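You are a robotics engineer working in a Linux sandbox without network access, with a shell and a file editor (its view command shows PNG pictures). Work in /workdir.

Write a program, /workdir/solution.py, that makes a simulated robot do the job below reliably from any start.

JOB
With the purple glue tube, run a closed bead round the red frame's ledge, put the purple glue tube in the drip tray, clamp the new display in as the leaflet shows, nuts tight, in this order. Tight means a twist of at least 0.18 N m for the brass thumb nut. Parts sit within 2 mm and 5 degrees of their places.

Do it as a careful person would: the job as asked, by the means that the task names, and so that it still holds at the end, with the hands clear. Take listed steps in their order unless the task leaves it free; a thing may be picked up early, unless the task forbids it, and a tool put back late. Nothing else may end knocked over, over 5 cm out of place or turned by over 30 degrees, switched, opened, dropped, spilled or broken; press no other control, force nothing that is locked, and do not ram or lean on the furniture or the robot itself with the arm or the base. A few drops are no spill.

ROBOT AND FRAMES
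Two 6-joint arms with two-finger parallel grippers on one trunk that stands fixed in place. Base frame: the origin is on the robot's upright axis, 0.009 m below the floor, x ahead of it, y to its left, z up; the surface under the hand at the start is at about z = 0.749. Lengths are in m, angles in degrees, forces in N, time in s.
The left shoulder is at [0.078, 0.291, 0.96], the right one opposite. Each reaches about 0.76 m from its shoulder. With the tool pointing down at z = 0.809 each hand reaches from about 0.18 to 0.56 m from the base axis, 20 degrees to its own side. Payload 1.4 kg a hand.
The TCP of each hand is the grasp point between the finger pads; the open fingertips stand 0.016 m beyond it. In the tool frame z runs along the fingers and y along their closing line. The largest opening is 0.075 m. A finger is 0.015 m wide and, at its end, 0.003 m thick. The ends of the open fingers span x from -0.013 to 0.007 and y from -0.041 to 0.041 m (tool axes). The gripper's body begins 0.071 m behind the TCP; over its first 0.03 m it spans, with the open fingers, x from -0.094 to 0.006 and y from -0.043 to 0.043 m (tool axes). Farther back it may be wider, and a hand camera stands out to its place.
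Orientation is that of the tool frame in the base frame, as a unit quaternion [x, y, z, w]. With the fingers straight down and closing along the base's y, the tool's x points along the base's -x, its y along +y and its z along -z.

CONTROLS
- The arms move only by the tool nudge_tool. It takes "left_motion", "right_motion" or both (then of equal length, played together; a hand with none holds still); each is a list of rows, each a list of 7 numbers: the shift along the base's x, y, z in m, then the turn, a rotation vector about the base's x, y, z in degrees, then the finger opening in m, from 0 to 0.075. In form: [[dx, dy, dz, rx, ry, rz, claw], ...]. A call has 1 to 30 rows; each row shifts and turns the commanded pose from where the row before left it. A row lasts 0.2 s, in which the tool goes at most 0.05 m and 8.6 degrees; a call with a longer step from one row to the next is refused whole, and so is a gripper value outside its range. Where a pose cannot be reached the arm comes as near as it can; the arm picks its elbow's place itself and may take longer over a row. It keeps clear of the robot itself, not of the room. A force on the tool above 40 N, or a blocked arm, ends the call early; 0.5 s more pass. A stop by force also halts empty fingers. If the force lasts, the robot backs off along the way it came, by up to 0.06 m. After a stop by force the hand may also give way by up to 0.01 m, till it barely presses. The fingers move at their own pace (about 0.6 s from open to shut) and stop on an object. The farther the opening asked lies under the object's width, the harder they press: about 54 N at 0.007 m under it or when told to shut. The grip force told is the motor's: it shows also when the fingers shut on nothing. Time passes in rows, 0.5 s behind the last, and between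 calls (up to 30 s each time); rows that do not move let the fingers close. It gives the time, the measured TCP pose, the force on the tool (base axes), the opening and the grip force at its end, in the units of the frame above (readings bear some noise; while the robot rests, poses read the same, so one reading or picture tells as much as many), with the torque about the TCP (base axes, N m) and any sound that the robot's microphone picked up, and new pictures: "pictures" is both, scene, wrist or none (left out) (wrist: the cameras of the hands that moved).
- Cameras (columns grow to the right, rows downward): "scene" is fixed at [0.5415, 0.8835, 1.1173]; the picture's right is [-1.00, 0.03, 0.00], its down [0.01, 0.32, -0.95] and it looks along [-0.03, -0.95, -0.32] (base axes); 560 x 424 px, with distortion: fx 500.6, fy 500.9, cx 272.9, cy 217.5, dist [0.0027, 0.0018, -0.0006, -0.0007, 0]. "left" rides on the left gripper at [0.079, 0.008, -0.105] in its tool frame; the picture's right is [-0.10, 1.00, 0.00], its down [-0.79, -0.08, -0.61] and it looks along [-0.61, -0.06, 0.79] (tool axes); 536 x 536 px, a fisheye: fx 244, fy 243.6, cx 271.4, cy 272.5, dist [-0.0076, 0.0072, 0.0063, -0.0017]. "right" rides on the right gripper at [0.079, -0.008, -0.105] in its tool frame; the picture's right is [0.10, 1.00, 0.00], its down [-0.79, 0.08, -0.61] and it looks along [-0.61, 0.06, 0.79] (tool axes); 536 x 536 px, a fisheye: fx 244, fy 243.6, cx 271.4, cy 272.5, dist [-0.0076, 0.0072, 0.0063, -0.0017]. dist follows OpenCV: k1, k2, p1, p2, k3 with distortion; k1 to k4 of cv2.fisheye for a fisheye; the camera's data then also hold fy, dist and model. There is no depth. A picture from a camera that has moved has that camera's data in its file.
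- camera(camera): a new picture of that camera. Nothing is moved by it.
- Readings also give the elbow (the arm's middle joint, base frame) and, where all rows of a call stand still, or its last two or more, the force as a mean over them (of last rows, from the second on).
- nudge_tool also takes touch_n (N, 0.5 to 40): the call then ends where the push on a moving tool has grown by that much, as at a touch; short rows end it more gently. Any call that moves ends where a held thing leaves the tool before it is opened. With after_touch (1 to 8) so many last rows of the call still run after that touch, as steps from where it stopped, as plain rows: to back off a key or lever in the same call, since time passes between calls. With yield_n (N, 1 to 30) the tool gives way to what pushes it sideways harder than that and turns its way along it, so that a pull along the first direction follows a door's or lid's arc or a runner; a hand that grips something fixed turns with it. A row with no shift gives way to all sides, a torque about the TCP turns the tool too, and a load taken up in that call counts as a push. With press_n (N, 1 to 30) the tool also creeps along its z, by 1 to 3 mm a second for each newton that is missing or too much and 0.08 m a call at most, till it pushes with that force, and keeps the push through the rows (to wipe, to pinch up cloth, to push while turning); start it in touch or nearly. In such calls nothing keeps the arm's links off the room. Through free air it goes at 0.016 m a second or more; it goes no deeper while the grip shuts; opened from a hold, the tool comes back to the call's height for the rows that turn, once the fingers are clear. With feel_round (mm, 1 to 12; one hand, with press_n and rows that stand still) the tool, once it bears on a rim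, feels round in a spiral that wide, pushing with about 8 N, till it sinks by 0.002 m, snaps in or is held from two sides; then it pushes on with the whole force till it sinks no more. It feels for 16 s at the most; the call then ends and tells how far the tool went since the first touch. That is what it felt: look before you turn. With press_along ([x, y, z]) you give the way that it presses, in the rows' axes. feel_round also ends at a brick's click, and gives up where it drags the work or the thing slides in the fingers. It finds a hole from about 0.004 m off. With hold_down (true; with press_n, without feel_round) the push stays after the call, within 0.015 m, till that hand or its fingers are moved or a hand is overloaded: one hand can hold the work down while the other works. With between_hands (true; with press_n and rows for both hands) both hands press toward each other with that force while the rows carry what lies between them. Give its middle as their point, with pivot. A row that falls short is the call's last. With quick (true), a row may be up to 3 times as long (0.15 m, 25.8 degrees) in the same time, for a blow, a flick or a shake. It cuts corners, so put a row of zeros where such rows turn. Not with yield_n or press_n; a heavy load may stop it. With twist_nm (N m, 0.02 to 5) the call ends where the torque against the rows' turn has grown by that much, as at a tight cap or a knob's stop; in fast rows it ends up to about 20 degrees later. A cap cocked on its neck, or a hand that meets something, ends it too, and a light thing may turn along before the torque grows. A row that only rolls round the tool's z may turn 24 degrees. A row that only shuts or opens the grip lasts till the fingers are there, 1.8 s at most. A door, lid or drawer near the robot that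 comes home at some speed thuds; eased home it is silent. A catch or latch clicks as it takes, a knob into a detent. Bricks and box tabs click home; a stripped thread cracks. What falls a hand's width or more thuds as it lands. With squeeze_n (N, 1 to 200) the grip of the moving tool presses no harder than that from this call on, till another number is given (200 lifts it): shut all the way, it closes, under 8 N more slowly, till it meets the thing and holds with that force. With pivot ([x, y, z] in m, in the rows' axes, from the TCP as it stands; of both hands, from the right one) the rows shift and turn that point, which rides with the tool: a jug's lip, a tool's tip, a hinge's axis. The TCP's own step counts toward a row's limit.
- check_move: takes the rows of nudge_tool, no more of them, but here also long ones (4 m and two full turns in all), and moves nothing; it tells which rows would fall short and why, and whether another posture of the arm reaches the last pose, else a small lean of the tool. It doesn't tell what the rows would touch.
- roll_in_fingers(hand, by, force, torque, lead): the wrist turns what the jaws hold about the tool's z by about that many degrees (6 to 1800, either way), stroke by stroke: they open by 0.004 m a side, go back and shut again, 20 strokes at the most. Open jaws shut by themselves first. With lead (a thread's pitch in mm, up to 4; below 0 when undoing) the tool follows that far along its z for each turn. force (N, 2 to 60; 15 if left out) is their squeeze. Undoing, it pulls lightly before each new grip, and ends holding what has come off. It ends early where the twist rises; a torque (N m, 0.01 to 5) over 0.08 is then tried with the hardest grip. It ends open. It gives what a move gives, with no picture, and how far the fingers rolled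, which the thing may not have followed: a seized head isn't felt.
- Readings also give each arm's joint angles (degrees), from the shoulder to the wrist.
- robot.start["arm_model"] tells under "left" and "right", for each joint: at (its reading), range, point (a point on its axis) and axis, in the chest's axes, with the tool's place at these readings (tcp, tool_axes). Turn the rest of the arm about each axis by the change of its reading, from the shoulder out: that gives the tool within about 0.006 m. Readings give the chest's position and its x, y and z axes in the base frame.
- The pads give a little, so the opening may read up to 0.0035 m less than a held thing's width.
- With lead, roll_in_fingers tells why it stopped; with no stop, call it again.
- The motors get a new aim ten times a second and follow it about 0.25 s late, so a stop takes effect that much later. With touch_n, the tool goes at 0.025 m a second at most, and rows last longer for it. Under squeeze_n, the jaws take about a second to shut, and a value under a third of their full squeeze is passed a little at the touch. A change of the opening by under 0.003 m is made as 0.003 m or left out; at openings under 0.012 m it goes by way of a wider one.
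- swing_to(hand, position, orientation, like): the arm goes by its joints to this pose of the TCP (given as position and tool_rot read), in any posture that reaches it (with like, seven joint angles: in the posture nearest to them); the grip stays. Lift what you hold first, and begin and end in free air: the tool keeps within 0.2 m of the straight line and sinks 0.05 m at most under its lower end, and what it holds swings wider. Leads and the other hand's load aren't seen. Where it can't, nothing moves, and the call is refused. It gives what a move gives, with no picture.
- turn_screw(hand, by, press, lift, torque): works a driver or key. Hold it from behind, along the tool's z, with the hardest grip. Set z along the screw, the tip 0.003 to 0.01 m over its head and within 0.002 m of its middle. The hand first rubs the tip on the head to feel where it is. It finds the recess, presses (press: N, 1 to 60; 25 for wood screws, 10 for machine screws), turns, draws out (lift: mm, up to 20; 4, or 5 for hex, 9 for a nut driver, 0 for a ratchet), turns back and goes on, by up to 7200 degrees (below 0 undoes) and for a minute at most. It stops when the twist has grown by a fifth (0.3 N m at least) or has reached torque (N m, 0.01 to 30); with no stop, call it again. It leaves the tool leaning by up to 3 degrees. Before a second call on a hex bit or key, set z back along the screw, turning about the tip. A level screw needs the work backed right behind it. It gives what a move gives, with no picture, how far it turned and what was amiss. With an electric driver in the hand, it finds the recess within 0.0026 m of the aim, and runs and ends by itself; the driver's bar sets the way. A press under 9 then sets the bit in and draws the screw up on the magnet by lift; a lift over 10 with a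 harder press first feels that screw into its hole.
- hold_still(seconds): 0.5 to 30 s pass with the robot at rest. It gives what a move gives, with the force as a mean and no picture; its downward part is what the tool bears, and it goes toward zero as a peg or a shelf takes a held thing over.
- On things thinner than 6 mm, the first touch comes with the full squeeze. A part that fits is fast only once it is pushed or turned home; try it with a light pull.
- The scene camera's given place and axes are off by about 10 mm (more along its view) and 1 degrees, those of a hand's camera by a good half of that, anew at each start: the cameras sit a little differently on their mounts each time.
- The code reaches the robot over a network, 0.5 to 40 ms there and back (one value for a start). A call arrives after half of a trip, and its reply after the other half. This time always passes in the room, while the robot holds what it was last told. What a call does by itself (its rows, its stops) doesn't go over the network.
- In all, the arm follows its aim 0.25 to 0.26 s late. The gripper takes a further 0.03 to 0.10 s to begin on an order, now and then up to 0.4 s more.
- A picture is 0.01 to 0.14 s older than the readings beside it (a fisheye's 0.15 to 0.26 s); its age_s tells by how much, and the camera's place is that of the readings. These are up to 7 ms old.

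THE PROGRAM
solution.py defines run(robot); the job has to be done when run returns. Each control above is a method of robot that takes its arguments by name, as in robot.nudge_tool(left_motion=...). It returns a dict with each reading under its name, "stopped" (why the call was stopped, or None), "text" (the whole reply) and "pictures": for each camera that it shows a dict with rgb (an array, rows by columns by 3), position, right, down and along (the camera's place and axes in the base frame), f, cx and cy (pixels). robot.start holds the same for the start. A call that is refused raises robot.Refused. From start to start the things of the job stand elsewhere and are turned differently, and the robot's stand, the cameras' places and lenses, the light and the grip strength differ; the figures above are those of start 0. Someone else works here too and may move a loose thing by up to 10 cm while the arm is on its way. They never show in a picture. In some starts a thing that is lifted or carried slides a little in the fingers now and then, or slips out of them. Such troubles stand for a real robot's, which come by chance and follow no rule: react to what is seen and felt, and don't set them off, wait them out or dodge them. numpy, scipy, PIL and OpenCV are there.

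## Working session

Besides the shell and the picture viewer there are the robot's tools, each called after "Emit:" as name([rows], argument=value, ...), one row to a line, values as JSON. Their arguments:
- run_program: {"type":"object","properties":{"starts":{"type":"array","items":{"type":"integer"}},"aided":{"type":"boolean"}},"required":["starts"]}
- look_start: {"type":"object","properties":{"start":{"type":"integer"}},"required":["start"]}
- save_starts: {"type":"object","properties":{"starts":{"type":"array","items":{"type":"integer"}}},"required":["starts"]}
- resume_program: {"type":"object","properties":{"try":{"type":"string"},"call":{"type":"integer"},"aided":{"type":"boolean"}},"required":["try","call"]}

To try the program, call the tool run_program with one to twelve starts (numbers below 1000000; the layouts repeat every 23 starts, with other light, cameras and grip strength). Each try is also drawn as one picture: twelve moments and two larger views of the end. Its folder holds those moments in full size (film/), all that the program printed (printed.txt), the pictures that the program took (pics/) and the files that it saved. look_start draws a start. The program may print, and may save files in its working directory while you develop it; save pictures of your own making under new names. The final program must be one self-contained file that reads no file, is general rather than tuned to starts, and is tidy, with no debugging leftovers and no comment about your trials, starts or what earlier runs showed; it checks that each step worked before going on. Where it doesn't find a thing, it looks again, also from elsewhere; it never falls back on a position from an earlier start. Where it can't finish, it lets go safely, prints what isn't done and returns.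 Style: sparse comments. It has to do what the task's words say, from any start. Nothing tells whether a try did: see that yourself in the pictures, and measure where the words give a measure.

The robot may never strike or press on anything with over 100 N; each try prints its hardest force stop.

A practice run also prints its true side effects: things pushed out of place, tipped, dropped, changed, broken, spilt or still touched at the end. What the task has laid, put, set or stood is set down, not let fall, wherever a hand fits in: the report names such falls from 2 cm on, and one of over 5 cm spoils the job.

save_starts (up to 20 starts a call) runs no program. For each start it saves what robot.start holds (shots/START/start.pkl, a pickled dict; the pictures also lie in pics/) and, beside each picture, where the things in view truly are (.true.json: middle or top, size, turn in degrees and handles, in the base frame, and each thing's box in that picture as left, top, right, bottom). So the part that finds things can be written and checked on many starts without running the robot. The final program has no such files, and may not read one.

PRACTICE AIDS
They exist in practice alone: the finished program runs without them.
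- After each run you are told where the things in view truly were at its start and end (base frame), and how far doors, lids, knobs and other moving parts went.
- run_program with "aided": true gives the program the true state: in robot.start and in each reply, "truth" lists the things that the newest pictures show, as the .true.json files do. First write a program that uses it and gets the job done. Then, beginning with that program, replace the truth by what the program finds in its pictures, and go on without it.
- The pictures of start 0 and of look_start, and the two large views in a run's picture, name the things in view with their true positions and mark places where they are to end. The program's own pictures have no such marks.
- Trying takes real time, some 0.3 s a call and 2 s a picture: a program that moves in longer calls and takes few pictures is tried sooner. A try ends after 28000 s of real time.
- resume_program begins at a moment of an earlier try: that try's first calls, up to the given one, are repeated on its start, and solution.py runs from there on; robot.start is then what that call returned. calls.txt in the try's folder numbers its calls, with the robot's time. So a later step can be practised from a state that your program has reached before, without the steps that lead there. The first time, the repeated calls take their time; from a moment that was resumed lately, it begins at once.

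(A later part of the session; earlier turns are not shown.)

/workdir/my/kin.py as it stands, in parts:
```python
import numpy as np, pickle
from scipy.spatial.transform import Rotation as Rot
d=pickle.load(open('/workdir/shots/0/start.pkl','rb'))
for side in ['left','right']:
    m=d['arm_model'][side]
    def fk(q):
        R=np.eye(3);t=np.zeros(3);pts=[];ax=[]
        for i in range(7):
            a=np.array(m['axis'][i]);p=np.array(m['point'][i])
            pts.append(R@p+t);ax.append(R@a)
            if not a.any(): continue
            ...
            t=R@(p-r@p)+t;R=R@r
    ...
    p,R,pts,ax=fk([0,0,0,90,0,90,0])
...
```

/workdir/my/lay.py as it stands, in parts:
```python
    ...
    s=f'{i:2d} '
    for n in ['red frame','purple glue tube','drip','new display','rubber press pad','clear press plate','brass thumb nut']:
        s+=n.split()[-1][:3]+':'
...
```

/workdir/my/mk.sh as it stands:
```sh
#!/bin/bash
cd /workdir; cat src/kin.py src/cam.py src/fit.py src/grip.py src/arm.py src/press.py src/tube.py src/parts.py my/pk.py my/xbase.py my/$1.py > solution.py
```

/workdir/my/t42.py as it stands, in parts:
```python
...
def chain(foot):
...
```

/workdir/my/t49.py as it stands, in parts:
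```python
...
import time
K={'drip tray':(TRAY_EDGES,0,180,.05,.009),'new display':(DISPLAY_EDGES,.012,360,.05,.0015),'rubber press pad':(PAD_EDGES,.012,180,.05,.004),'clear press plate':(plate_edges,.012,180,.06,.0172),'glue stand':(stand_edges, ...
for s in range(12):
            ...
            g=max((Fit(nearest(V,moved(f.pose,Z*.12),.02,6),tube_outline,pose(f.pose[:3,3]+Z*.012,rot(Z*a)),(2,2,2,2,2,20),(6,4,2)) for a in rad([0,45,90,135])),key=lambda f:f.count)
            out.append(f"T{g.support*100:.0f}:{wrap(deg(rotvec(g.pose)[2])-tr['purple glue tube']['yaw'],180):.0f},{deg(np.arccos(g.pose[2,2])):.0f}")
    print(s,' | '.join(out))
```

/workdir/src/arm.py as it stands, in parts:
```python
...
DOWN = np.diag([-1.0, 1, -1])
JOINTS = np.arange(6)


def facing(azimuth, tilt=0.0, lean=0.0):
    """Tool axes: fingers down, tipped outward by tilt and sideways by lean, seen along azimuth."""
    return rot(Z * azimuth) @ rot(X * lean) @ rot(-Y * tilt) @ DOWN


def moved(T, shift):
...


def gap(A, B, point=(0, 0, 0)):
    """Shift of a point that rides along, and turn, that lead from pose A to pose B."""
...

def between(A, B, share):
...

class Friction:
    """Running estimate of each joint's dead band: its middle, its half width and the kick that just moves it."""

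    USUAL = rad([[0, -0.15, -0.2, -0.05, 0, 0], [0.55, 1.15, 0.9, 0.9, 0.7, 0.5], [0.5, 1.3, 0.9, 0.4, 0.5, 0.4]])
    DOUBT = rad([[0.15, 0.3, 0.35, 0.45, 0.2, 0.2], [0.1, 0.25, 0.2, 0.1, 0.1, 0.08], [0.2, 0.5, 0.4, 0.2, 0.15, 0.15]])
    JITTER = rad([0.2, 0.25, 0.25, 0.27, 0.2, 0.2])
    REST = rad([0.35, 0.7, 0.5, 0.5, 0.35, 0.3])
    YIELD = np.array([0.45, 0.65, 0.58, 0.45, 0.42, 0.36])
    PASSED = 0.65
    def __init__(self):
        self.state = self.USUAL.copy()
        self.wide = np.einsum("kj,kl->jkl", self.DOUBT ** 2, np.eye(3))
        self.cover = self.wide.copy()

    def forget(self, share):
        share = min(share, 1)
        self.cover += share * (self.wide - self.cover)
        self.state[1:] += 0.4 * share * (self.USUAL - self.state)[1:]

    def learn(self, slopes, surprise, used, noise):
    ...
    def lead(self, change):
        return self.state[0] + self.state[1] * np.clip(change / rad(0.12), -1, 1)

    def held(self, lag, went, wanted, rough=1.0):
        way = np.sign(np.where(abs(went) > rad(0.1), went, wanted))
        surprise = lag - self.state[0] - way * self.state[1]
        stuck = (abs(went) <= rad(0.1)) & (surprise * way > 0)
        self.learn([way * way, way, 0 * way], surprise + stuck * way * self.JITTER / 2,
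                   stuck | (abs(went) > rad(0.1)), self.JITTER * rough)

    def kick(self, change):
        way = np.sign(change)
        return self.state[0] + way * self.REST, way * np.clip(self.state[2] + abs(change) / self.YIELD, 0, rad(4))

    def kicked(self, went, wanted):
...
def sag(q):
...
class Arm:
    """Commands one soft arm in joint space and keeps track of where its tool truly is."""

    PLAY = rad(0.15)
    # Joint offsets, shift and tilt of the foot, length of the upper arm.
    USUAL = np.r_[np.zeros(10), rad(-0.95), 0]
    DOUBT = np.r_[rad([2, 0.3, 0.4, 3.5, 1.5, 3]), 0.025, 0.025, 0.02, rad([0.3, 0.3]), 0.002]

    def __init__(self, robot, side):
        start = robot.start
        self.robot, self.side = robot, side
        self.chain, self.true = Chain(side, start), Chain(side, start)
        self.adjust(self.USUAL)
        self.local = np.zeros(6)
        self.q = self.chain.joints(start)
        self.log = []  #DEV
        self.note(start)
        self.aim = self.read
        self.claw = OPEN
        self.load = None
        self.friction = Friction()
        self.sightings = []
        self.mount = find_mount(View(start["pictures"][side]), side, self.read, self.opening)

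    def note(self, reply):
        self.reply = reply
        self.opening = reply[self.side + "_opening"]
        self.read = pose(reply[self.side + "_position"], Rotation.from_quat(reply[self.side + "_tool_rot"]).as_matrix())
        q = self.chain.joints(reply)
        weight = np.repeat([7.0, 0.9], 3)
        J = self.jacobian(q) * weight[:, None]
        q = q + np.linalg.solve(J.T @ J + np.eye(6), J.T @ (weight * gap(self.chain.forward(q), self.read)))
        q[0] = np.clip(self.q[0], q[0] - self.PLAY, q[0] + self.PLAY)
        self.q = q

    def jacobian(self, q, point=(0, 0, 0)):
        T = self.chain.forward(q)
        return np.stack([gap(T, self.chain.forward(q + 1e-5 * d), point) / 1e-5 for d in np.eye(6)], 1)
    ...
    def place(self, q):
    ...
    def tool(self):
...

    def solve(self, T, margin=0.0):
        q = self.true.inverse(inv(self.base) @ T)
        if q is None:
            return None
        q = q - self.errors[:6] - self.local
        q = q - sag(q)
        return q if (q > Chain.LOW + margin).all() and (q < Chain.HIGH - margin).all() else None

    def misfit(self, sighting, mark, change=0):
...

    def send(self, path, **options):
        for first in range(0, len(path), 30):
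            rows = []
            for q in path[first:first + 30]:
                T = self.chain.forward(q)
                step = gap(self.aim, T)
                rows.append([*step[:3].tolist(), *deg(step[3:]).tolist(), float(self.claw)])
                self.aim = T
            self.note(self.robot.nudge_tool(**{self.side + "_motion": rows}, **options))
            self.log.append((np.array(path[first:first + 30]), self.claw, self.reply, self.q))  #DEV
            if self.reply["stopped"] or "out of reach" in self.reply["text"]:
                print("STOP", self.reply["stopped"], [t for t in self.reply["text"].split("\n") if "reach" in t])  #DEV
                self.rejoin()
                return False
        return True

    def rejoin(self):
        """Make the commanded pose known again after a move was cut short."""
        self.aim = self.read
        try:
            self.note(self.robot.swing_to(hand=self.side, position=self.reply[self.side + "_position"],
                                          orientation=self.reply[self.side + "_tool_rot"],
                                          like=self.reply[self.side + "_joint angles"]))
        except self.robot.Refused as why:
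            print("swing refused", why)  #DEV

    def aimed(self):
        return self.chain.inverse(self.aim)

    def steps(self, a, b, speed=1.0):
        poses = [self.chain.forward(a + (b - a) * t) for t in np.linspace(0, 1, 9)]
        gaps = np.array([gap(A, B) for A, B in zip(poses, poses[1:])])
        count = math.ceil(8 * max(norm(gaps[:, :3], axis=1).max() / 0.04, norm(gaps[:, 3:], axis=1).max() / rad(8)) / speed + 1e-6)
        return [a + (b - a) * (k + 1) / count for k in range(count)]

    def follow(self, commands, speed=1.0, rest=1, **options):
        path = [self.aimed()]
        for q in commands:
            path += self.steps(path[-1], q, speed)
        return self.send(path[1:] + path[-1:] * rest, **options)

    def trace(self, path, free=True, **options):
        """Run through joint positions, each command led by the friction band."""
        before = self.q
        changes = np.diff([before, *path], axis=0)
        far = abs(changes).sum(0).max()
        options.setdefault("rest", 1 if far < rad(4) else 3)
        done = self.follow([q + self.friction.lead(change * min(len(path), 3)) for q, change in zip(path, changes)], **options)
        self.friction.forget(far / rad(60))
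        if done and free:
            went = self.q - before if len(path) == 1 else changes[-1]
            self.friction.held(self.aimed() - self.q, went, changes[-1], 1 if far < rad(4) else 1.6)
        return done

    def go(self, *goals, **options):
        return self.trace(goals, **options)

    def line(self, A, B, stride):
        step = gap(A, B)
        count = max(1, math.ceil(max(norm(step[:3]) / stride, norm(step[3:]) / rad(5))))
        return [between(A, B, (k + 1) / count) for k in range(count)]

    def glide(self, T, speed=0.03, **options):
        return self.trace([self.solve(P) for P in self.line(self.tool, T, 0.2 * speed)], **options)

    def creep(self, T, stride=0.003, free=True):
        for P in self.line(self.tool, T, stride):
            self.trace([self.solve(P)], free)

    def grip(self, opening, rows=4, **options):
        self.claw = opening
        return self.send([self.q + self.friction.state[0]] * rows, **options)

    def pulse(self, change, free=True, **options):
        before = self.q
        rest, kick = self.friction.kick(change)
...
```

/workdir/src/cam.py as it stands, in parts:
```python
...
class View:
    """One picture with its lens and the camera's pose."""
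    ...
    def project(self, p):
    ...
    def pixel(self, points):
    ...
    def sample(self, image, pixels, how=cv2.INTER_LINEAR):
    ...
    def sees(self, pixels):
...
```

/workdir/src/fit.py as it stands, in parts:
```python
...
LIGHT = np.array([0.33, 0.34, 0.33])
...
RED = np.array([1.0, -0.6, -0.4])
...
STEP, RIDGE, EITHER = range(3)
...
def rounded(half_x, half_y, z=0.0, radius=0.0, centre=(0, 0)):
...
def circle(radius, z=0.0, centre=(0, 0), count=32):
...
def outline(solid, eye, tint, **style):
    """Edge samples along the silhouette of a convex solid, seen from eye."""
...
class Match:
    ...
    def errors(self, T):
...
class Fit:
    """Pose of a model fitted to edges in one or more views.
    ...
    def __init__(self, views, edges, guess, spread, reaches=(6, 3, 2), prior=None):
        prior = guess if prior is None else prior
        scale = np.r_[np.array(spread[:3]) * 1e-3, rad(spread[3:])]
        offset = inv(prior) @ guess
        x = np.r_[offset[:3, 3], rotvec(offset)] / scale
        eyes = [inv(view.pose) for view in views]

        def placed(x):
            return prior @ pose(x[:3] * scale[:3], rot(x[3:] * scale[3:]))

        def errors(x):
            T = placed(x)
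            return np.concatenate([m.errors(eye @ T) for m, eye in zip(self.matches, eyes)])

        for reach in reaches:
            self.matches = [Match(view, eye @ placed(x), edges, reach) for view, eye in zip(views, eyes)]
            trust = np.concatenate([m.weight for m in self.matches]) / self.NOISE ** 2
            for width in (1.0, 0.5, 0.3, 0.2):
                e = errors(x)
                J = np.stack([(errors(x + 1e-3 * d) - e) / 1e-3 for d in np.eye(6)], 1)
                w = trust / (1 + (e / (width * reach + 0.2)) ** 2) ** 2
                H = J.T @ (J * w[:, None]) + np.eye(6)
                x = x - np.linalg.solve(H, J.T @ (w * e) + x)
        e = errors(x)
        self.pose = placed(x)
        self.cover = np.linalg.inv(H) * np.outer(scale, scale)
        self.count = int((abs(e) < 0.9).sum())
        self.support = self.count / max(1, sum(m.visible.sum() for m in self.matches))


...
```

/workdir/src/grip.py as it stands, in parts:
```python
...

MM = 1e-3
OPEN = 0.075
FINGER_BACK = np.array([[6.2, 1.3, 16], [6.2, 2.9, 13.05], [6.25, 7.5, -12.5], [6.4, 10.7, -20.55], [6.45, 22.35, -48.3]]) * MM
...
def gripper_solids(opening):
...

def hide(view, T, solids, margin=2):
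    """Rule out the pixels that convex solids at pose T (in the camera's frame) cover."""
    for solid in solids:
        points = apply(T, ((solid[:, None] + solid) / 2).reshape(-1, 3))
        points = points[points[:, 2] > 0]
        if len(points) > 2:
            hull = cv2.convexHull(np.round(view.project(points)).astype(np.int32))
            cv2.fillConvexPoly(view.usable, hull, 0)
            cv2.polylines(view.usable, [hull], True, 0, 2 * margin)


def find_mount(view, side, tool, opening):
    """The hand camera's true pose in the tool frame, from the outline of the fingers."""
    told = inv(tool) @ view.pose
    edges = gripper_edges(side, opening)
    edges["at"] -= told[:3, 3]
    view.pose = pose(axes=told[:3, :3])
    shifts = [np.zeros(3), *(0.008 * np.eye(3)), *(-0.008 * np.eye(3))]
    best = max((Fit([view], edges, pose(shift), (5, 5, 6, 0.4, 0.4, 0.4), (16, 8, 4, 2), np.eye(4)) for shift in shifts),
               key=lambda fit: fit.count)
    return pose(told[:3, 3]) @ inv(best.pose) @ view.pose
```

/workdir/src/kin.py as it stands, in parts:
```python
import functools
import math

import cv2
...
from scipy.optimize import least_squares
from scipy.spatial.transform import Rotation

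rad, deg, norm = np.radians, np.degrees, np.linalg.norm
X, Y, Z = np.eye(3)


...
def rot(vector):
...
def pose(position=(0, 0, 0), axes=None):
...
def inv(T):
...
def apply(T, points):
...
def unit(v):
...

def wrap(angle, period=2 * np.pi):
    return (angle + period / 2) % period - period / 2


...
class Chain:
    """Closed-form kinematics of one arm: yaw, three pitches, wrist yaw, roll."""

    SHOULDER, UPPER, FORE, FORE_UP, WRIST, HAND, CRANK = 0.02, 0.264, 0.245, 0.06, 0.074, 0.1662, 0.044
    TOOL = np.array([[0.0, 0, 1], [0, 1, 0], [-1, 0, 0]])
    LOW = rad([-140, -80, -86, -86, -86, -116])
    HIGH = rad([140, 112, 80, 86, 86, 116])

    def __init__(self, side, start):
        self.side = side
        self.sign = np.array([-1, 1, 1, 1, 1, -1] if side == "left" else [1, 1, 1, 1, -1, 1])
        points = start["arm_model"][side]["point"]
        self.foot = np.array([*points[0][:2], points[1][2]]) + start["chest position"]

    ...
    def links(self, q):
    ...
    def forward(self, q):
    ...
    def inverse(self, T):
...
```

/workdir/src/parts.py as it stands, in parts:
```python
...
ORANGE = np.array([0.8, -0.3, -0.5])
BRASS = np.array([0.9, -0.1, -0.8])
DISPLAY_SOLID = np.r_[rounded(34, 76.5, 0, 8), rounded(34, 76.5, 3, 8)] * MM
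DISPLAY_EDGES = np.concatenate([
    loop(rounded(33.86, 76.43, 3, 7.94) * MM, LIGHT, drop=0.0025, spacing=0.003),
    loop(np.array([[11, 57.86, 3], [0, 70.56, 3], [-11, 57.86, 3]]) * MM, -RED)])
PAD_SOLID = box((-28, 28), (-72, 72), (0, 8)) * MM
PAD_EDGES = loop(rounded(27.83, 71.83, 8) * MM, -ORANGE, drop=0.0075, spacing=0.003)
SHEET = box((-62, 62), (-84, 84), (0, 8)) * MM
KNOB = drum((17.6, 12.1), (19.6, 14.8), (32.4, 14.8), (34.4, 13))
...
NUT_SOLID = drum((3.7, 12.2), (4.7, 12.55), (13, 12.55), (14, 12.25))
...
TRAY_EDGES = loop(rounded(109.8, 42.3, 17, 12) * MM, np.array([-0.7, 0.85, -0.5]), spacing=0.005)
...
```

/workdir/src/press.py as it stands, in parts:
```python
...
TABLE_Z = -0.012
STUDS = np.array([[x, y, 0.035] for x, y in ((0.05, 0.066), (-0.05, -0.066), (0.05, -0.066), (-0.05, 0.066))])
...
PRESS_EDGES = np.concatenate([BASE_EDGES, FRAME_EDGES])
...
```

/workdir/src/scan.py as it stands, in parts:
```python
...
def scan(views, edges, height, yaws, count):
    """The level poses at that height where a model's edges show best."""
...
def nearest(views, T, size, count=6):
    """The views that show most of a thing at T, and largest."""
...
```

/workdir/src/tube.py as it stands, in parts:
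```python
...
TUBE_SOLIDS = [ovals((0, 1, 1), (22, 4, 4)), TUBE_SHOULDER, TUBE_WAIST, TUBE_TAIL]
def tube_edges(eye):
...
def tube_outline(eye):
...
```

```bash
cd /workdir; python3 - <<'E'
s=open('src/arm.py').read()
s=s.replace('''JOINTS = np.arange(6)
''','''JOINTS = np.arange(6)


class Setback(Exception):
    """A step did not work out and may be tried again."""
''')
s=s.replace('''        self.cover = self.wide.copy()
''','''        self.cover = self.wide.copy()
        self.burden = np.zeros(6)

    @property
    def middle(self):
        return self.state[0] + self.burden
''').replace("return self.state[0] + self.state[1]","return self.middle + self.state[1]").replace("lag - self.state[0]","lag - self.middle").replace("return self.state[0] + way","return self.middle + way")
s=s.replace('''    PLAY = rad(0.15)
''','''    PLAY = rad(0.15)
    STIFFNESS = np.array([80, 80, 80, 40, 10, 10])
''')
s=s.replace('''        self.note(start)
        self.aim = self.read
        self.claw = OPEN
        self.load = None
        self.friction = Friction()
''','''        self.claw = OPEN
        self.load = None
        self.friction = Friction()
        self.note(start)
        self.aim = self.read
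''')
s=s.replace('''        self.q = q

    def jac''','''        self.q = q
        self.friction.burden = J[2] / weight[2] / self.STIFFNESS * (self.load.weight if self.load else 0)

    def jac''')
s=s.replace('''    def solve(self, T, margin=0.0):
        q = self.true.inverse(inv(self.base) @ T)
        if q is None:
            return None
        q = q - self.errors[:6] - self.local
        q = q - sag(q)
        return q if (q > Chain.LOW + margin).all() and (q < Chain.HIGH - margin).all() else None
''','''    def solve(self, T):
        q = self.true.inverse(inv(self.base) @ T)
        if q is None:
            return None
        q = q - self.errors[:6] - self.local
        q = q - sag(q)
        return q if (q > Chain.LOW).all() and (q < Chain.HIGH).all() else None

    def reach(self, T):
        q = self.solve(T)
        if q is None:
            raise Setback(f"the {self.side} arm does not reach there")
        return q

    def bearing(self, point):
        x, y = (point - self.chain.foot)[:2]
        return math.atan2(y, x)
''')
s=s[:s.index('    def send(')]+'''    def send(self, path, **options):
        for first in range(0, len(path), 30):
            rows = []
            for q in path[first:first + 30]:
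                T = self.chain.forward(q)
                step = gap(self.aim, T)
                rows.append([*step[:3].tolist(), *deg(step[3:]).tolist(), float(self.claw)])
                self.aim = T
            reply = self.robot.nudge_tool(**{self.side + "_motion": rows}, **options)
            self.note(reply)
            self.log.append((np.array(path[first:first + 30]), self.claw, {k: v for k, v in reply.items() if k.startswith(self.side) or k == "clock"}, self.q))  #DEV
            [print("   >>", x) for x in reply["text"].split("\\n") if ":" not in x[:24] or "reach" in x or not x.startswith(("clock", "left", "right", "chest"))]  #DEV
            short = reply["stopped"] or "out of reach" in reply["text"]
            if short:
                self.rejoin()
            self.feel_load()
            if short:
                raise Setback(f"a move of the {self.side} arm was cut short ({reply['stopped'] or 'out of reach'})")

    def feel_load(self):
        thing = self.load
        if thing:
            thing.pose = self.tool @ thing.hold
            if self.opening < thing.width / 3:
                self.load, thing.lost = None, True
                raise Setback(f"the {thing.name} slipped out of the fingers")

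    def rejoin(self):
        """Make the commanded pose known again after a move was cut short."""
        self.aim = self.read
        with contextlib.suppress(self.robot.Refused):
            self.note(self.robot.swing_to(hand=self.side, position=self.reply[self.side + "_position"],
                                          orientation=self.reply[self.side + "_tool_rot"],
                                          like=self.reply[self.side + "_joint angles"]))

'''+s[s.index('    def aimed('):s.index('    def follow(')]+'''    def follow(self, commands, speed=1.0, rest=1, **options):
        path = [self.aimed()]
        for q in commands:
            path += self.steps(path[-1], q, speed)
        self.send(path[1:] + path[-1:] * rest, **options)

    def trace(self, path, free=True, **options):
        """Run through joint positions, each command led by the friction band."""
        before = self.q
        changes = np.diff([before, *path], axis=0)
        far = abs(changes).sum(0).max()
        options.setdefault("rest", 1 if far < rad(4) else 3)
        self.follow([q + self.friction.lead(change * min(len(path), 3)) for q, change in zip(path, changes)], **options)
        self.friction.forget(far / rad(60))
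        if free:
            went = self.q - before if len(path) == 1 else changes[-1]
            self.friction.held(self.aimed() - self.q, went, changes[-1], 1 if far < rad(4) else 1.6)

    def glide(self, T, speed=0.04, **options):
        self.trace([self.reach(P) for P in line(self.tool, T, 0.2 * speed)], **options)

    def grip(self, opening, rows=4, **options):
        self.claw = opening
        self.follow([self.q + self.friction.middle], rest=rows - 1, **options)

    def pulse(self, change, free=True):
        before = self.q
        rest, kick = self.friction.kick(change)
        self.follow([before + rest, before + rest + kick, before + rest], 1.2)
        if free:
            self.friction.kicked(self.q - before, change)
        self.log[-1] += (change,)  #DEV

    def miss(self, T, point, within):
        """How far the tool is off T, in units of the tolerances (mm and degrees)."""
        return gap(self.tool, T, point) / metric(within)

    def settle(self, T, point=(0, 0, 0), within=(1, 1, 1, 1.5, 1.5, 1.5), tries=12, free=True):
        """Kick the joints over their friction in small pulses till the tool is at T."""
        scatter = rad([0.09, 0.13, 0.14, 0.13, 0.07, 0.07])
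        for left in range(tries, -1, -1):
            error = self.miss(T, point, within)
            if norm(error.reshape(2, 3), axis=1).max() < 1:
                return True
            if not left:
                return False
            J = self.jacobian(self.q, point) / metric(within)[:, None]
            plans = []
            for mask in range(1, 64):
                used = (mask >> JOINTS) & 1 > 0
                change = np.zeros(6)
                change[used] = np.linalg.lstsq(J[:, used], error, rcond=None)[0]
                plans.append((norm(error - J @ change) ** 2 + 0.3 * norm(J * scatter * used) ** 2, change))
            change = min(plans, key=first)[1]
            self.pulse(change * min(1, rad(0.9) / abs(change).max()), free)

    def ease(self, T, point=(0, 0, 0), within=(1, 1, 1, 1.5, 1.5, 1.5), stride=0.004, free=True):
        for P in line(self.tool, T, stride)[:-1]:
            self.settle(P, point, np.multiply(within, 1.5), 3, free)
        return self.settle(T, point, within, 12 if free else 4, free)

    def look(self):
        for _ in range(4):
            before = self.q
            self.note(self.robot.hold_still(seconds=0.5))
            if abs(self.q - before).max() < rad(0.4):
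                break
        self.feel_load()
        reply = self.robot.camera(camera=self.side)
        view = View(reply["pictures"][self.side])
        view.q, view.pose = self.q, self.tool @ self.mount
        self.truth = reply.get("truth"); DEV.shots += 1  #DEV
        self.log.append(("look", self.q, self.opening, view.pose, DEV.shots, self.truth, self.load and self.load.pose))  #DEV
        return view.without(self.tool, gripper_solids(self.opening))
'''
s=s.replace('''class Friction:''','''def line(A, B, stride):
    step = gap(A, B)
    count = max(1, math.ceil(max(norm(step[:3]) / stride, norm(step[3:]) / rad(5))))
    return [between(A, B, (k + 1) / count) for k in range(count)]


class Friction:''').replace("for first in range(0, len(path), 30)","for row in range(0, len(path), 30)").replace("path[first:first + 30]","path[row:row + 30]")
open('src/arm.py','w').write(s)

s=open('src/kin.py').read()
s=s.replace("import functools\nimport math\n","import contextlib\nimport copy\nimport functools\nimport itertools\nimport math\nimport operator\n").replace("X, Y, Z = np.eye(3)\n","first = operator.itemgetter(0)\nX, Y, Z = np.eye(3)\nMM = 1e-3\n").replace("from scipy.spatial.t","from scipy.spatial.distance import cdist\nfrom scipy.spatial.t")
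s=s.replace('''def wrap(''','''def metric(spread):
    return np.r_[np.multiply(spread[:3], MM), rad(spread[3:])]


def wrap(''').replace("LOW = rad([-140, -80, -86,","LOW = rad([-140, -80, -72,")
open('src/kin.py','w').write(s)
s=open('src/fit.py').read().replace("np.r_[np.array(spread[:3]) * 1e-3, rad(spread[3:])]","metric(spread)");open('src/fit.py','w').write(s)
s=open('src/grip.py').read().replace("MM = 1e-3\n","")
s=s[:s.index('def hide(')]+s[s.index('def find_mount'):]
open('src/grip.py','w').write(s)
s=open('src/cam.py').read().rstrip('\n')+'''

    def without(self, T, solids):
        """The same view less the pixels that convex solids at pose T cover."""
        view = copy.copy(self)
        view.usable = self.usable.copy()
        for solid in solids:
            points = apply(inv(self.pose) @ T, ((solid[:, None] + solid) / 2).reshape(-1, 3))
            points = points[points[:, 2] > 0]
            if len(points) > 2:
                hull = cv2.convexHull(np.round(self.project(points)).astype(np.int32))
                cv2.fillConvexPoly(view.usable, hull, 0)
                cv2.polylines(view.usable, [hull], True, 0, 4)
        return view
'''
open('src/cam.py','w').write(s)
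E
cat > src/things.py <<'E'


# ---------------------------------------------------- the things of the job

def blocks(*rows):
    """Rounded upright boxes from rows of (x, y, half x, half y, corner radius, bottom, top) in mm."""
    return np.array([[x, y, (low + high) / 2, a - r, b - r, (high - low) / 2, r] for x, y, a, b, r, low, high in rows]) * MM


def pinch(azimuth, tilt, clear):
    """Tool pose whose fingertips end clear above a thing's underside."""
    height = clear + 0.007 * math.cos(tilt) + 0.006 * abs(math.sin(tilt))
    return pose(Z * height, facing(azimuth, tilt)) @ pose(-0.009 * Z)


class Thing:
    """A thing of the job: how it looks, what room it takes and how it is held."""

    period, rest, size, sure = 180, 0.0, 0.05, 0.6
    spread = (6, 6, 8, 6, 6, 4)
    spots, tint = np.zeros((0, 3)), LIGHT
    squeeze, gape, weight = 12, OPEN, 0.0

    def __init__(self, T=None):
        self.pose, self.lost = T, T is None

    @property
    def centre(self):
        return apply(self.pose, self.blocks[0, :3])

    def distance(self, points):
        p = abs(apply(inv(self.pose), points)[:, None] - self.blocks[:, :3]) - self.blocks[:, 3:6]
        side = norm(np.maximum(p[..., :2], 0), axis=2) + np.minimum(p[..., :2].max(2), 0) - self.blocks[:, 6]
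        outside = np.hypot(np.maximum(side, 0), np.maximum(p[..., 2], 0))
        return (outside + np.minimum(np.maximum(side, p[..., 2]), 0)).min()

    def coloured(self, views, T):
        shares = [np.zeros(0)]
        for view in views if len(self.spots) else []:
            uv = view.pixel(apply(T, self.spots))
            colour = view.sample(view.rgb, uv)[view.sees(uv)]
            shares.append(colour @ self.tint / (colour.mean(1) + 10))
        shares = np.concatenate(shares)
        self.shares = shares  #DEV
        return (shares < 0.15).sum() <= 0.25 * len(shares)

    def match(self, views, guess, spread=None, reaches=(8, 4, 2)):
        fit = Fit(views, self.edges, guess, spread or self.spread, reaches)
        fit.good = fit.support > self.sure and fit.count > 15 and self.coloured(views, fit.pose)
        return fit

    def seeds(self, views, height):
        return scan(views, self.edges, height, rad(np.arange(0, self.period, 5)), 10)

    def candidates(self, views, height):
        fits = [self.match(nearest(views, T @ pose(self.blocks[0, :3]), self.size), T) for T in self.seeds(views, height)]
        return sorted((fit for fit in fits if fit.good), key=lambda fit: -fit.support * fit.count ** 0.25)

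    def grasps(self):
        return [((tilt / 40) ** 2, pinch(rad(azimuth), rad(tilt), self.clear)) for azimuth in self.azimuths for tilt in self.tilts]

    def approach(self, grasp, distance):
        return moved(self.pose @ grasp, Z * distance)

    def held(self, tool):
        hold = inv(tool) @ self.pose
        middle = apply(hold, Z * inv(hold)[2, 3])
        return moved(hold, -Y * middle[1])


class Press(Thing):
    name, period, rest, sure = "press", 360, -TABLE_Z, 0.8
    spread = (20, 20, 30, 6, 6, 5)
    edges = PRESS_EDGES
    blocks = blocks((0, 0, 66, 112, 0, -12, 0), (0, 0, 36, 78, 8, 0, 6), *((x, y, 3, 3, 3, 0, 35) for x, y, _ in STUDS / MM))


class Tray(Thing):
    name = "drip tray"
    edges = TRAY_EDGES
    blocks = blocks((0, 0, 110, 42, 0, 0, 4), *((107 * s, 0, 3, 42, 0, 0, 18) for s in (1, -1)),
                    *((0, 40 * s, 110, 3, 0, 0, 18) for s in (1, -1)))


class Stand(Thing):
    name, period, size, sure = "glue stand", 1, 0.03, 0.33
    spread = (6, 6, 2, 0.1, 0.1, 1)
    edges = staticmethod(stand_edges)
    blocks = blocks((0, 0, 20, 20, 20, 0, 62), (0, 0, 35, 35, 35, 0, 5))


class Tube(Thing):
    name, size, sure, lift = "glue tube", 0.02, 0.45, 0.075
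    width, squeeze, weight = 0.018, 8, 0.4
    spread = (5, 5, 5, 4, 4, 20)
    solids = TUBE_SOLIDS
    blocks = blocks((0, 0, 21, 12, 10, 22, 153), (0, 0, 3, 3, 3, 0, 22))
    spots, tint = np.outer([0.06, 0.07, 0.08, 0.09, 0.1], Z), np.array([0.5, -1, 0.5])
    LYING = pose((0, 0.076, 0.019), rot(X * rad(96)))
    sheathed = True

    def edges(self, eye):
        edges = np.concatenate([tube_outline(eye), tube_edges(eye)])
        return edges[edges["at"][:, 2] > 0.056 * self.sheathed]

    def seeds(self, views, height):
        if self.sheathed:
            stands = scan(views, stand_edges, height, np.zeros(1), 2)
            return [T @ pose(Z * 0.012, rot(Z * yaw)) for T in stands for yaw in rad([0, 45, 90, 135])]
        edges = outline(apply(self.LYING, np.concatenate(TUBE_SOLIDS[1:])), Z, LIGHT, kind=EITHER)
        return [T @ self.LYING for T in scan(views, edges, height, rad(np.arange(0, 360, 5)), 10)]

    def grasps(self):
        turns = (-30, -15, 0, 15, 30) if self.sheathed else range(-90, 90, 15)
        return [(((tilt - 55) / 20) ** 2 + abs(turn) / 20, pose(Z * 0.095, facing(rad(side + turn), rad(tilt))))
                for side in (0, 180) for turn in turns for tilt in (45, 55, 65, 75, 90)]

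    def approach(self, grasp, distance):
        T = self.pose @ grasp
        return moved(T, -1.6 * distance * unit(T[:3, 2] * [1, 1, 0.3]) if self.sheathed else Z * distance)


class Display(Thing):
    name, period, rest = "display", 360, 0.012
    edges, solids = DISPLAY_EDGES, [DISPLAY_SOLID]
    blocks = blocks((0, 0, 34, 76.5, 8, 0, 3))
    spots, tint = circle(0.002, 0.003, (0, 0.062), 4), RED
    width, weight, clear, lift = 0.068, 0.6, -0.001, 0.03
    azimuths, tilts, turns = (-90, 90), range(-15, 46, 5), (0,)


class Pad(Thing):
    name, rest = "rubber pad", 0.012
    edges, solids = PAD_EDGES, [PAD_SOLID]
    blocks = blocks((0, 0, 28, 72, 0, 0, 8))
    spots, tint = rounded(0.02, 0.064, 0.008), ORANGE
    width, squeeze, weight, clear, lift = 0.056, 10, 0.7, 0.002, 0.03
    azimuths, tilts, turns = (-90, 90), range(-15, 46, 5), (0, 180)


class Plate(Thing):
    name, rest, size, sure = "press plate", 0.012, 0.06, 0.55
    edges, solids = staticmethod(plate_edges), [SHEET, KNOB]
    blocks = blocks((0, 0, 62, 84, 0, 0, 8), (0, 0, 15, 15, 15, 8, 35))
    width, squeeze, gape, weight, clear, lift = 0.03, 40, 0.06, 2.5, 0.014, 0.035
    azimuths, tilts, turns = range(0, 360, 10), range(0, 56, 5), (0, 180)


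class Nut(Thing):
    name, period, size, sure = "thumb nut", 1, 0.01, 0.42
    spread = (6, 6, 6, 10, 10, 0.01)
    edges, solids = staticmethod(nut_edges), [NUT_SOLID]
    blocks = blocks((0, 0, 13, 13, 13, 0, 14))
    spots, tint = circle(0.008, 0.014, count=8), BRASS
    width, gape, weight, clear, lift = 0.025, 0.042, 0.5, 0.003, 0.03
    azimuths, tilts, turns = range(0, 360, 15), (0, 10, 20, 30, 40, 46, 50, 53), range(0, 360, 15)
    stud = None
E
cat > src/plan.py <<'E'


# --------------------------------------------------------- keeping in the clear

def studded(solids, spacing):
    """Points about that far apart on the edges and across the faces of convex solids."""
    points = []
    for solid in solids:
        a, b = solid[ConvexHull(solid).simplices[:, [[0, 1], [1, 2], [2, 0]]].reshape(-1, 2).T]
        points.append(np.linspace(a, b, 25).reshape(-1, 3))
    points = np.concatenate([*solids, *points])
    return points[np.unique(np.round(points / spacing), axis=0, return_index=True)[1]]


@functools.cache
def hand_points(opening):
    solids = gripper_solids(opening) + [np.r_[np.eye(3), -np.eye(3)] * 0.018 + [0.088, 0, -0.117]]
    fine = studded(solids, 0.005)
    return np.r_[studded(solids, 0.018), fine[fine[:, 2] > -0.01]]


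def balls(arm, q):
    """The arm as spheres: rows of centre and radius."""
    (shoulder, elbow, wrist, knuckle), T = arm.chain.links(q)
    hand = apply(T, np.array([[-44, 0, -125], [-44, 0, -75], [-15, 0, -30], [0, 0, 0], [35, 0, -117], [88, 0, -117]]) * MM)
    centres = np.r_[np.linspace(shoulder, elbow, 5), np.linspace(elbow, wrist, 5)[1:], [knuckle], hand]
    return np.c_[centres, np.array([55, 45, 45, 45, 55, 45, 45, 45, 50, 50, 40, 62, 45, 30, 15, 22]) * MM]


def apart(a, b):
    return (cdist(a[:, :3], b[:, :3]) - a[:, 3:] - b[:, 3]).min()


class Trunk(Thing):
    blocks = blocks((20, 0, 95, 400, 0, 800, 905), (0, 0, 45, 45, 45, 0, 1600), (60, 300, 55, 55, 55, 800, 1000), (60, -300, 55, 55, 55, 800, 1000))


def strain(q):
    """Cost of a posture: a stretched elbow is hard to steer finely, and joints need room to their stops."""
    return (max(0, -deg(q[2]) - 25) / 20) ** 2 + 4 * np.exp(-deg(np.minimum(q - Chain.LOW, Chain.HIGH - q)) / 4).sum()


class Bench:
    """The two arms, what is known of the things, and safe ways among them."""

    def __init__(self, robot):
        self.arms = [Arm(robot, side) for side in ("left", "right")]
        self.trunk = Trunk(np.eye(4))
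        self.press, self.tray, self.stand = Press(), Tray(), Stand()
        self.tube, self.display, self.pad, self.plate = Tube(), Display(), Pad(), Plate()
        self.nuts = [Nut() for _ in STUDS]
        self.things = [self.press, self.stand, self.tube, self.tray, self.display, self.pad, self.plate, *self.nuts]
        self.table = 0.745
        self.posts = np.zeros((0, 3))

    def other(self, arm):
        return self.arms[arm is self.arms[0]]

    def room(self, points, *ignored):
        """The least distance from the points to the things on the bench."""
        low, high = points.min(0) - 0.17, points.max(0) + 0.17
        near = [thing for thing in self.things if not thing.lost and thing not in ignored
                and ((low < thing.centre) & (thing.centre < high)).all()]
        return min([0.04, *(thing.distance(points) for thing in near)])

    def cost(self, arm, T, opening, *ignored):
        """How awkward a working pose is; infinite where the hand cannot be."""
        q = arm.solve(T)
        if q is None or self.trunk.distance(balls(arm, q)[8:, :3]) < 0.06:
            return np.inf
        points = apply(T, hand_points(opening))
        room = self.room(points, *ignored)
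        tips = hand_points(opening)[:, 2] > 0
        if room < 0 or points[tips, 2].min() < self.table - 0.005:
            return np.inf
        room = min(room, points[~tips, 2].min() - self.table)
        crowd = (cdist(self.posts[:, :2], points[points[:, 2] < self.table + 0.13, :2]) < 0.025).any(0).sum()
        return strain(q) + (0.006 / (room + 0.002)) ** 2 + min(3, crowd / 20) if room > 0 else np.inf

    def bulk(self, arm):
        load = [apply(arm.load.hold, studded(arm.load.solids, 0.012))] if arm.load else []
        return np.concatenate([hand_points(round(arm.opening, 2)), *load])

    def leeway(self, arm, q, bulk):
        """Room to spare for an arm that passes through a posture."""
        points, other = apply(arm.place(q), bulk), self.other(arm)
        return min(self.room(points, arm.load), points[:, 2].min() - self.table - 0.006,
                   self.trunk.distance(balls(arm, q)[8:, :3]) - 0.05, apart(balls(arm, q), balls(other, other.q)) - 0.02)

    def route(self, arm, goal):
        """The lowest way to a posture that keeps clear: up, across and down."""
        bulk, ends = self.bulk(arm), [arm.tool, arm.place(goal)]
        wanted = min(0.018, *(self.leeway(arm, q, bulk) - 0.002 for q in (arm.q, goal)))
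        best = -np.inf, None

        def raised(T, level):
            rise = max(0, level - T[2, 3])
            inward = unit((arm.chain.foot - T[:3, 3]) * [1, 1, 0])
            options = (arm.solve(moved(T, rise * (Z + pull * inward))) for pull in (0, 0.3, 0.6, 1))
            return min((q for q in options if q is not None), key=lambda q: max(strain(q), 2), default=None)

        for level in min(T[2, 3] for T in ends) + np.array([0, 0.025, 0.05, 0.08, 0.12, 0.17, 0.23]):
            stops = [arm.q, *(raised(T, level) for T in ends if level > T[2, 3] + 0.005), goal]
            if any(q is None for q in stops):
                continue
            path = np.concatenate([np.linspace(a, b, 2 + int(abs(b - a).max() / rad(2.5))) for a, b in zip(stops, stops[1:])])
            places = np.array([arm.place(q)[:3, 3] for q in path])
            needed = np.minimum(0.018, wanted + 0.3 * cdist(places, places[[0, -1]]).min(1))
            spare = min(self.leeway(arm, q, bulk) - need for q, need in zip(path, needed))
            if spare > best[0]:
                best = spare, stops[1:]
            if spare >= 0:
                break
        return best

    def travel(self, arm, T):
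        goal, other = arm.reach(T), self.other(arm)
        spare, stops = self.route(arm, goal)
        if (spare < 0 or apart(balls(arm, goal), balls(other, other.q)) < 0.03) and not other.load and not self.parked(other):
            self.run(other, self.route(other, other.reach(self.berth(other))))
            spare, stops = self.route(arm, goal)
        self.run(arm, (spare, stops))

    def run(self, arm, route):
        spare, stops = route
        spare < 0 and print(f"   route {arm.side} spare {spare * 1000:.0f}")  #DEV
        if spare < -0.012:
            raise Setback(f"no clear way for the {arm.side} arm")
        for q in stops:
            arm.trace([q], speed=0.5 if arm.load else 0.9)

    def berth(self, arm, azimuth=35, radius=0.25, tilt=10):
        azimuth = rad(azimuth) * np.sign(arm.chain.foot[1])
        return pose(arm.chain.foot + rot(Z * azimuth) @ [radius, 0, 0.04], facing(azimuth, rad(tilt)))

    def parked(self, arm):
        return norm(gap(arm.tool, self.berth(arm))[:3]) < 0.04

    def park(self, arm):
        if not self.parked(arm):
            self.travel(arm, self.berth(arm))

    def rise(self, arm, height, speed=0.04):
        """Go straight up, or as straight as the arm's reach allows."""
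        inward = unit((arm.chain.foot - arm.tool[:3, 3]) * [1, 1, 0])
        goals = [moved(arm.tool, height * (Z + pull * inward)) for pull in (0, 0.15, 0.4, 1)]
        path = next(([q for q in map(arm.solve, line(arm.tool, T, 0.2 * speed)) if q is not None]
                     for T in goals if arm.solve(T) is not None), None)
        arm.trace(path or [arm.q - (JOINTS == 1) * height / 0.45], free=False)

    def vantage(self, arm, target, distance, eyes=(), steep=50):
        """Bring a hand's camera to where it sees the target from another side than the given eyes."""
        other, bulk, options = self.other(arm), self.bulk(arm), []
        before = unit(np.reshape(eyes, (-1, 3)) - target)
        for turn, tilt, low, aside, scale in itertools.product(range(-80, 81, 20), range(0, 81, 16), (10, -8), (0, 30, -30), (1, 1.25, 1.55, 2)):
            axes = facing(arm.bearing(target) + rad(turn), rad(tilt))
            back = -axes @ rot(X * rad(aside)) @ rot(Y * rad(low)) @ Z
            T = pose(target + back * distance * scale - axes @ arm.mount[:3, 3], axes)
            q = arm.solve(T)
            if q is not None:
                alike = max((before @ back) ** 2, default=0)
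                slope = ((deg(math.asin(back[2])) - steep) / 30) ** 2
                options.append((2 * scale + 3 * alike + slope + strain(q) / 3 + abs(aside) / 100 + abs(q - arm.q).max() / 4, q, T))
        screen = apply(other.tool, hand_points(round(other.opening, 2)))
        for _, q, T in sorted(options, key=first):
            sight = np.linspace(apply(T, arm.mount[:3, 3]), target, 30)[:-4]
            if (self.leeway(arm, q, bulk) > 0.025 and cdist(sight, screen).min() > 0.014
                    and apart(np.c_[sight, np.zeros(len(sight))], balls(other, other.q)[:11]) > 0.01
                    and self.room(sight, self.tube) > 0.002):
                route = self.route(arm, q)
                if route[0] >= 0:
                    return self.run(arm, route)
        raise Setback(f"the {arm.side} camera finds no place to look from")
E
sed -i 's/^from scipy.spatial.distance/from scipy.spatial import ConvexHull\nfrom scipy.spatial.distance/' src/kin.py
```

```text
(no output)
```

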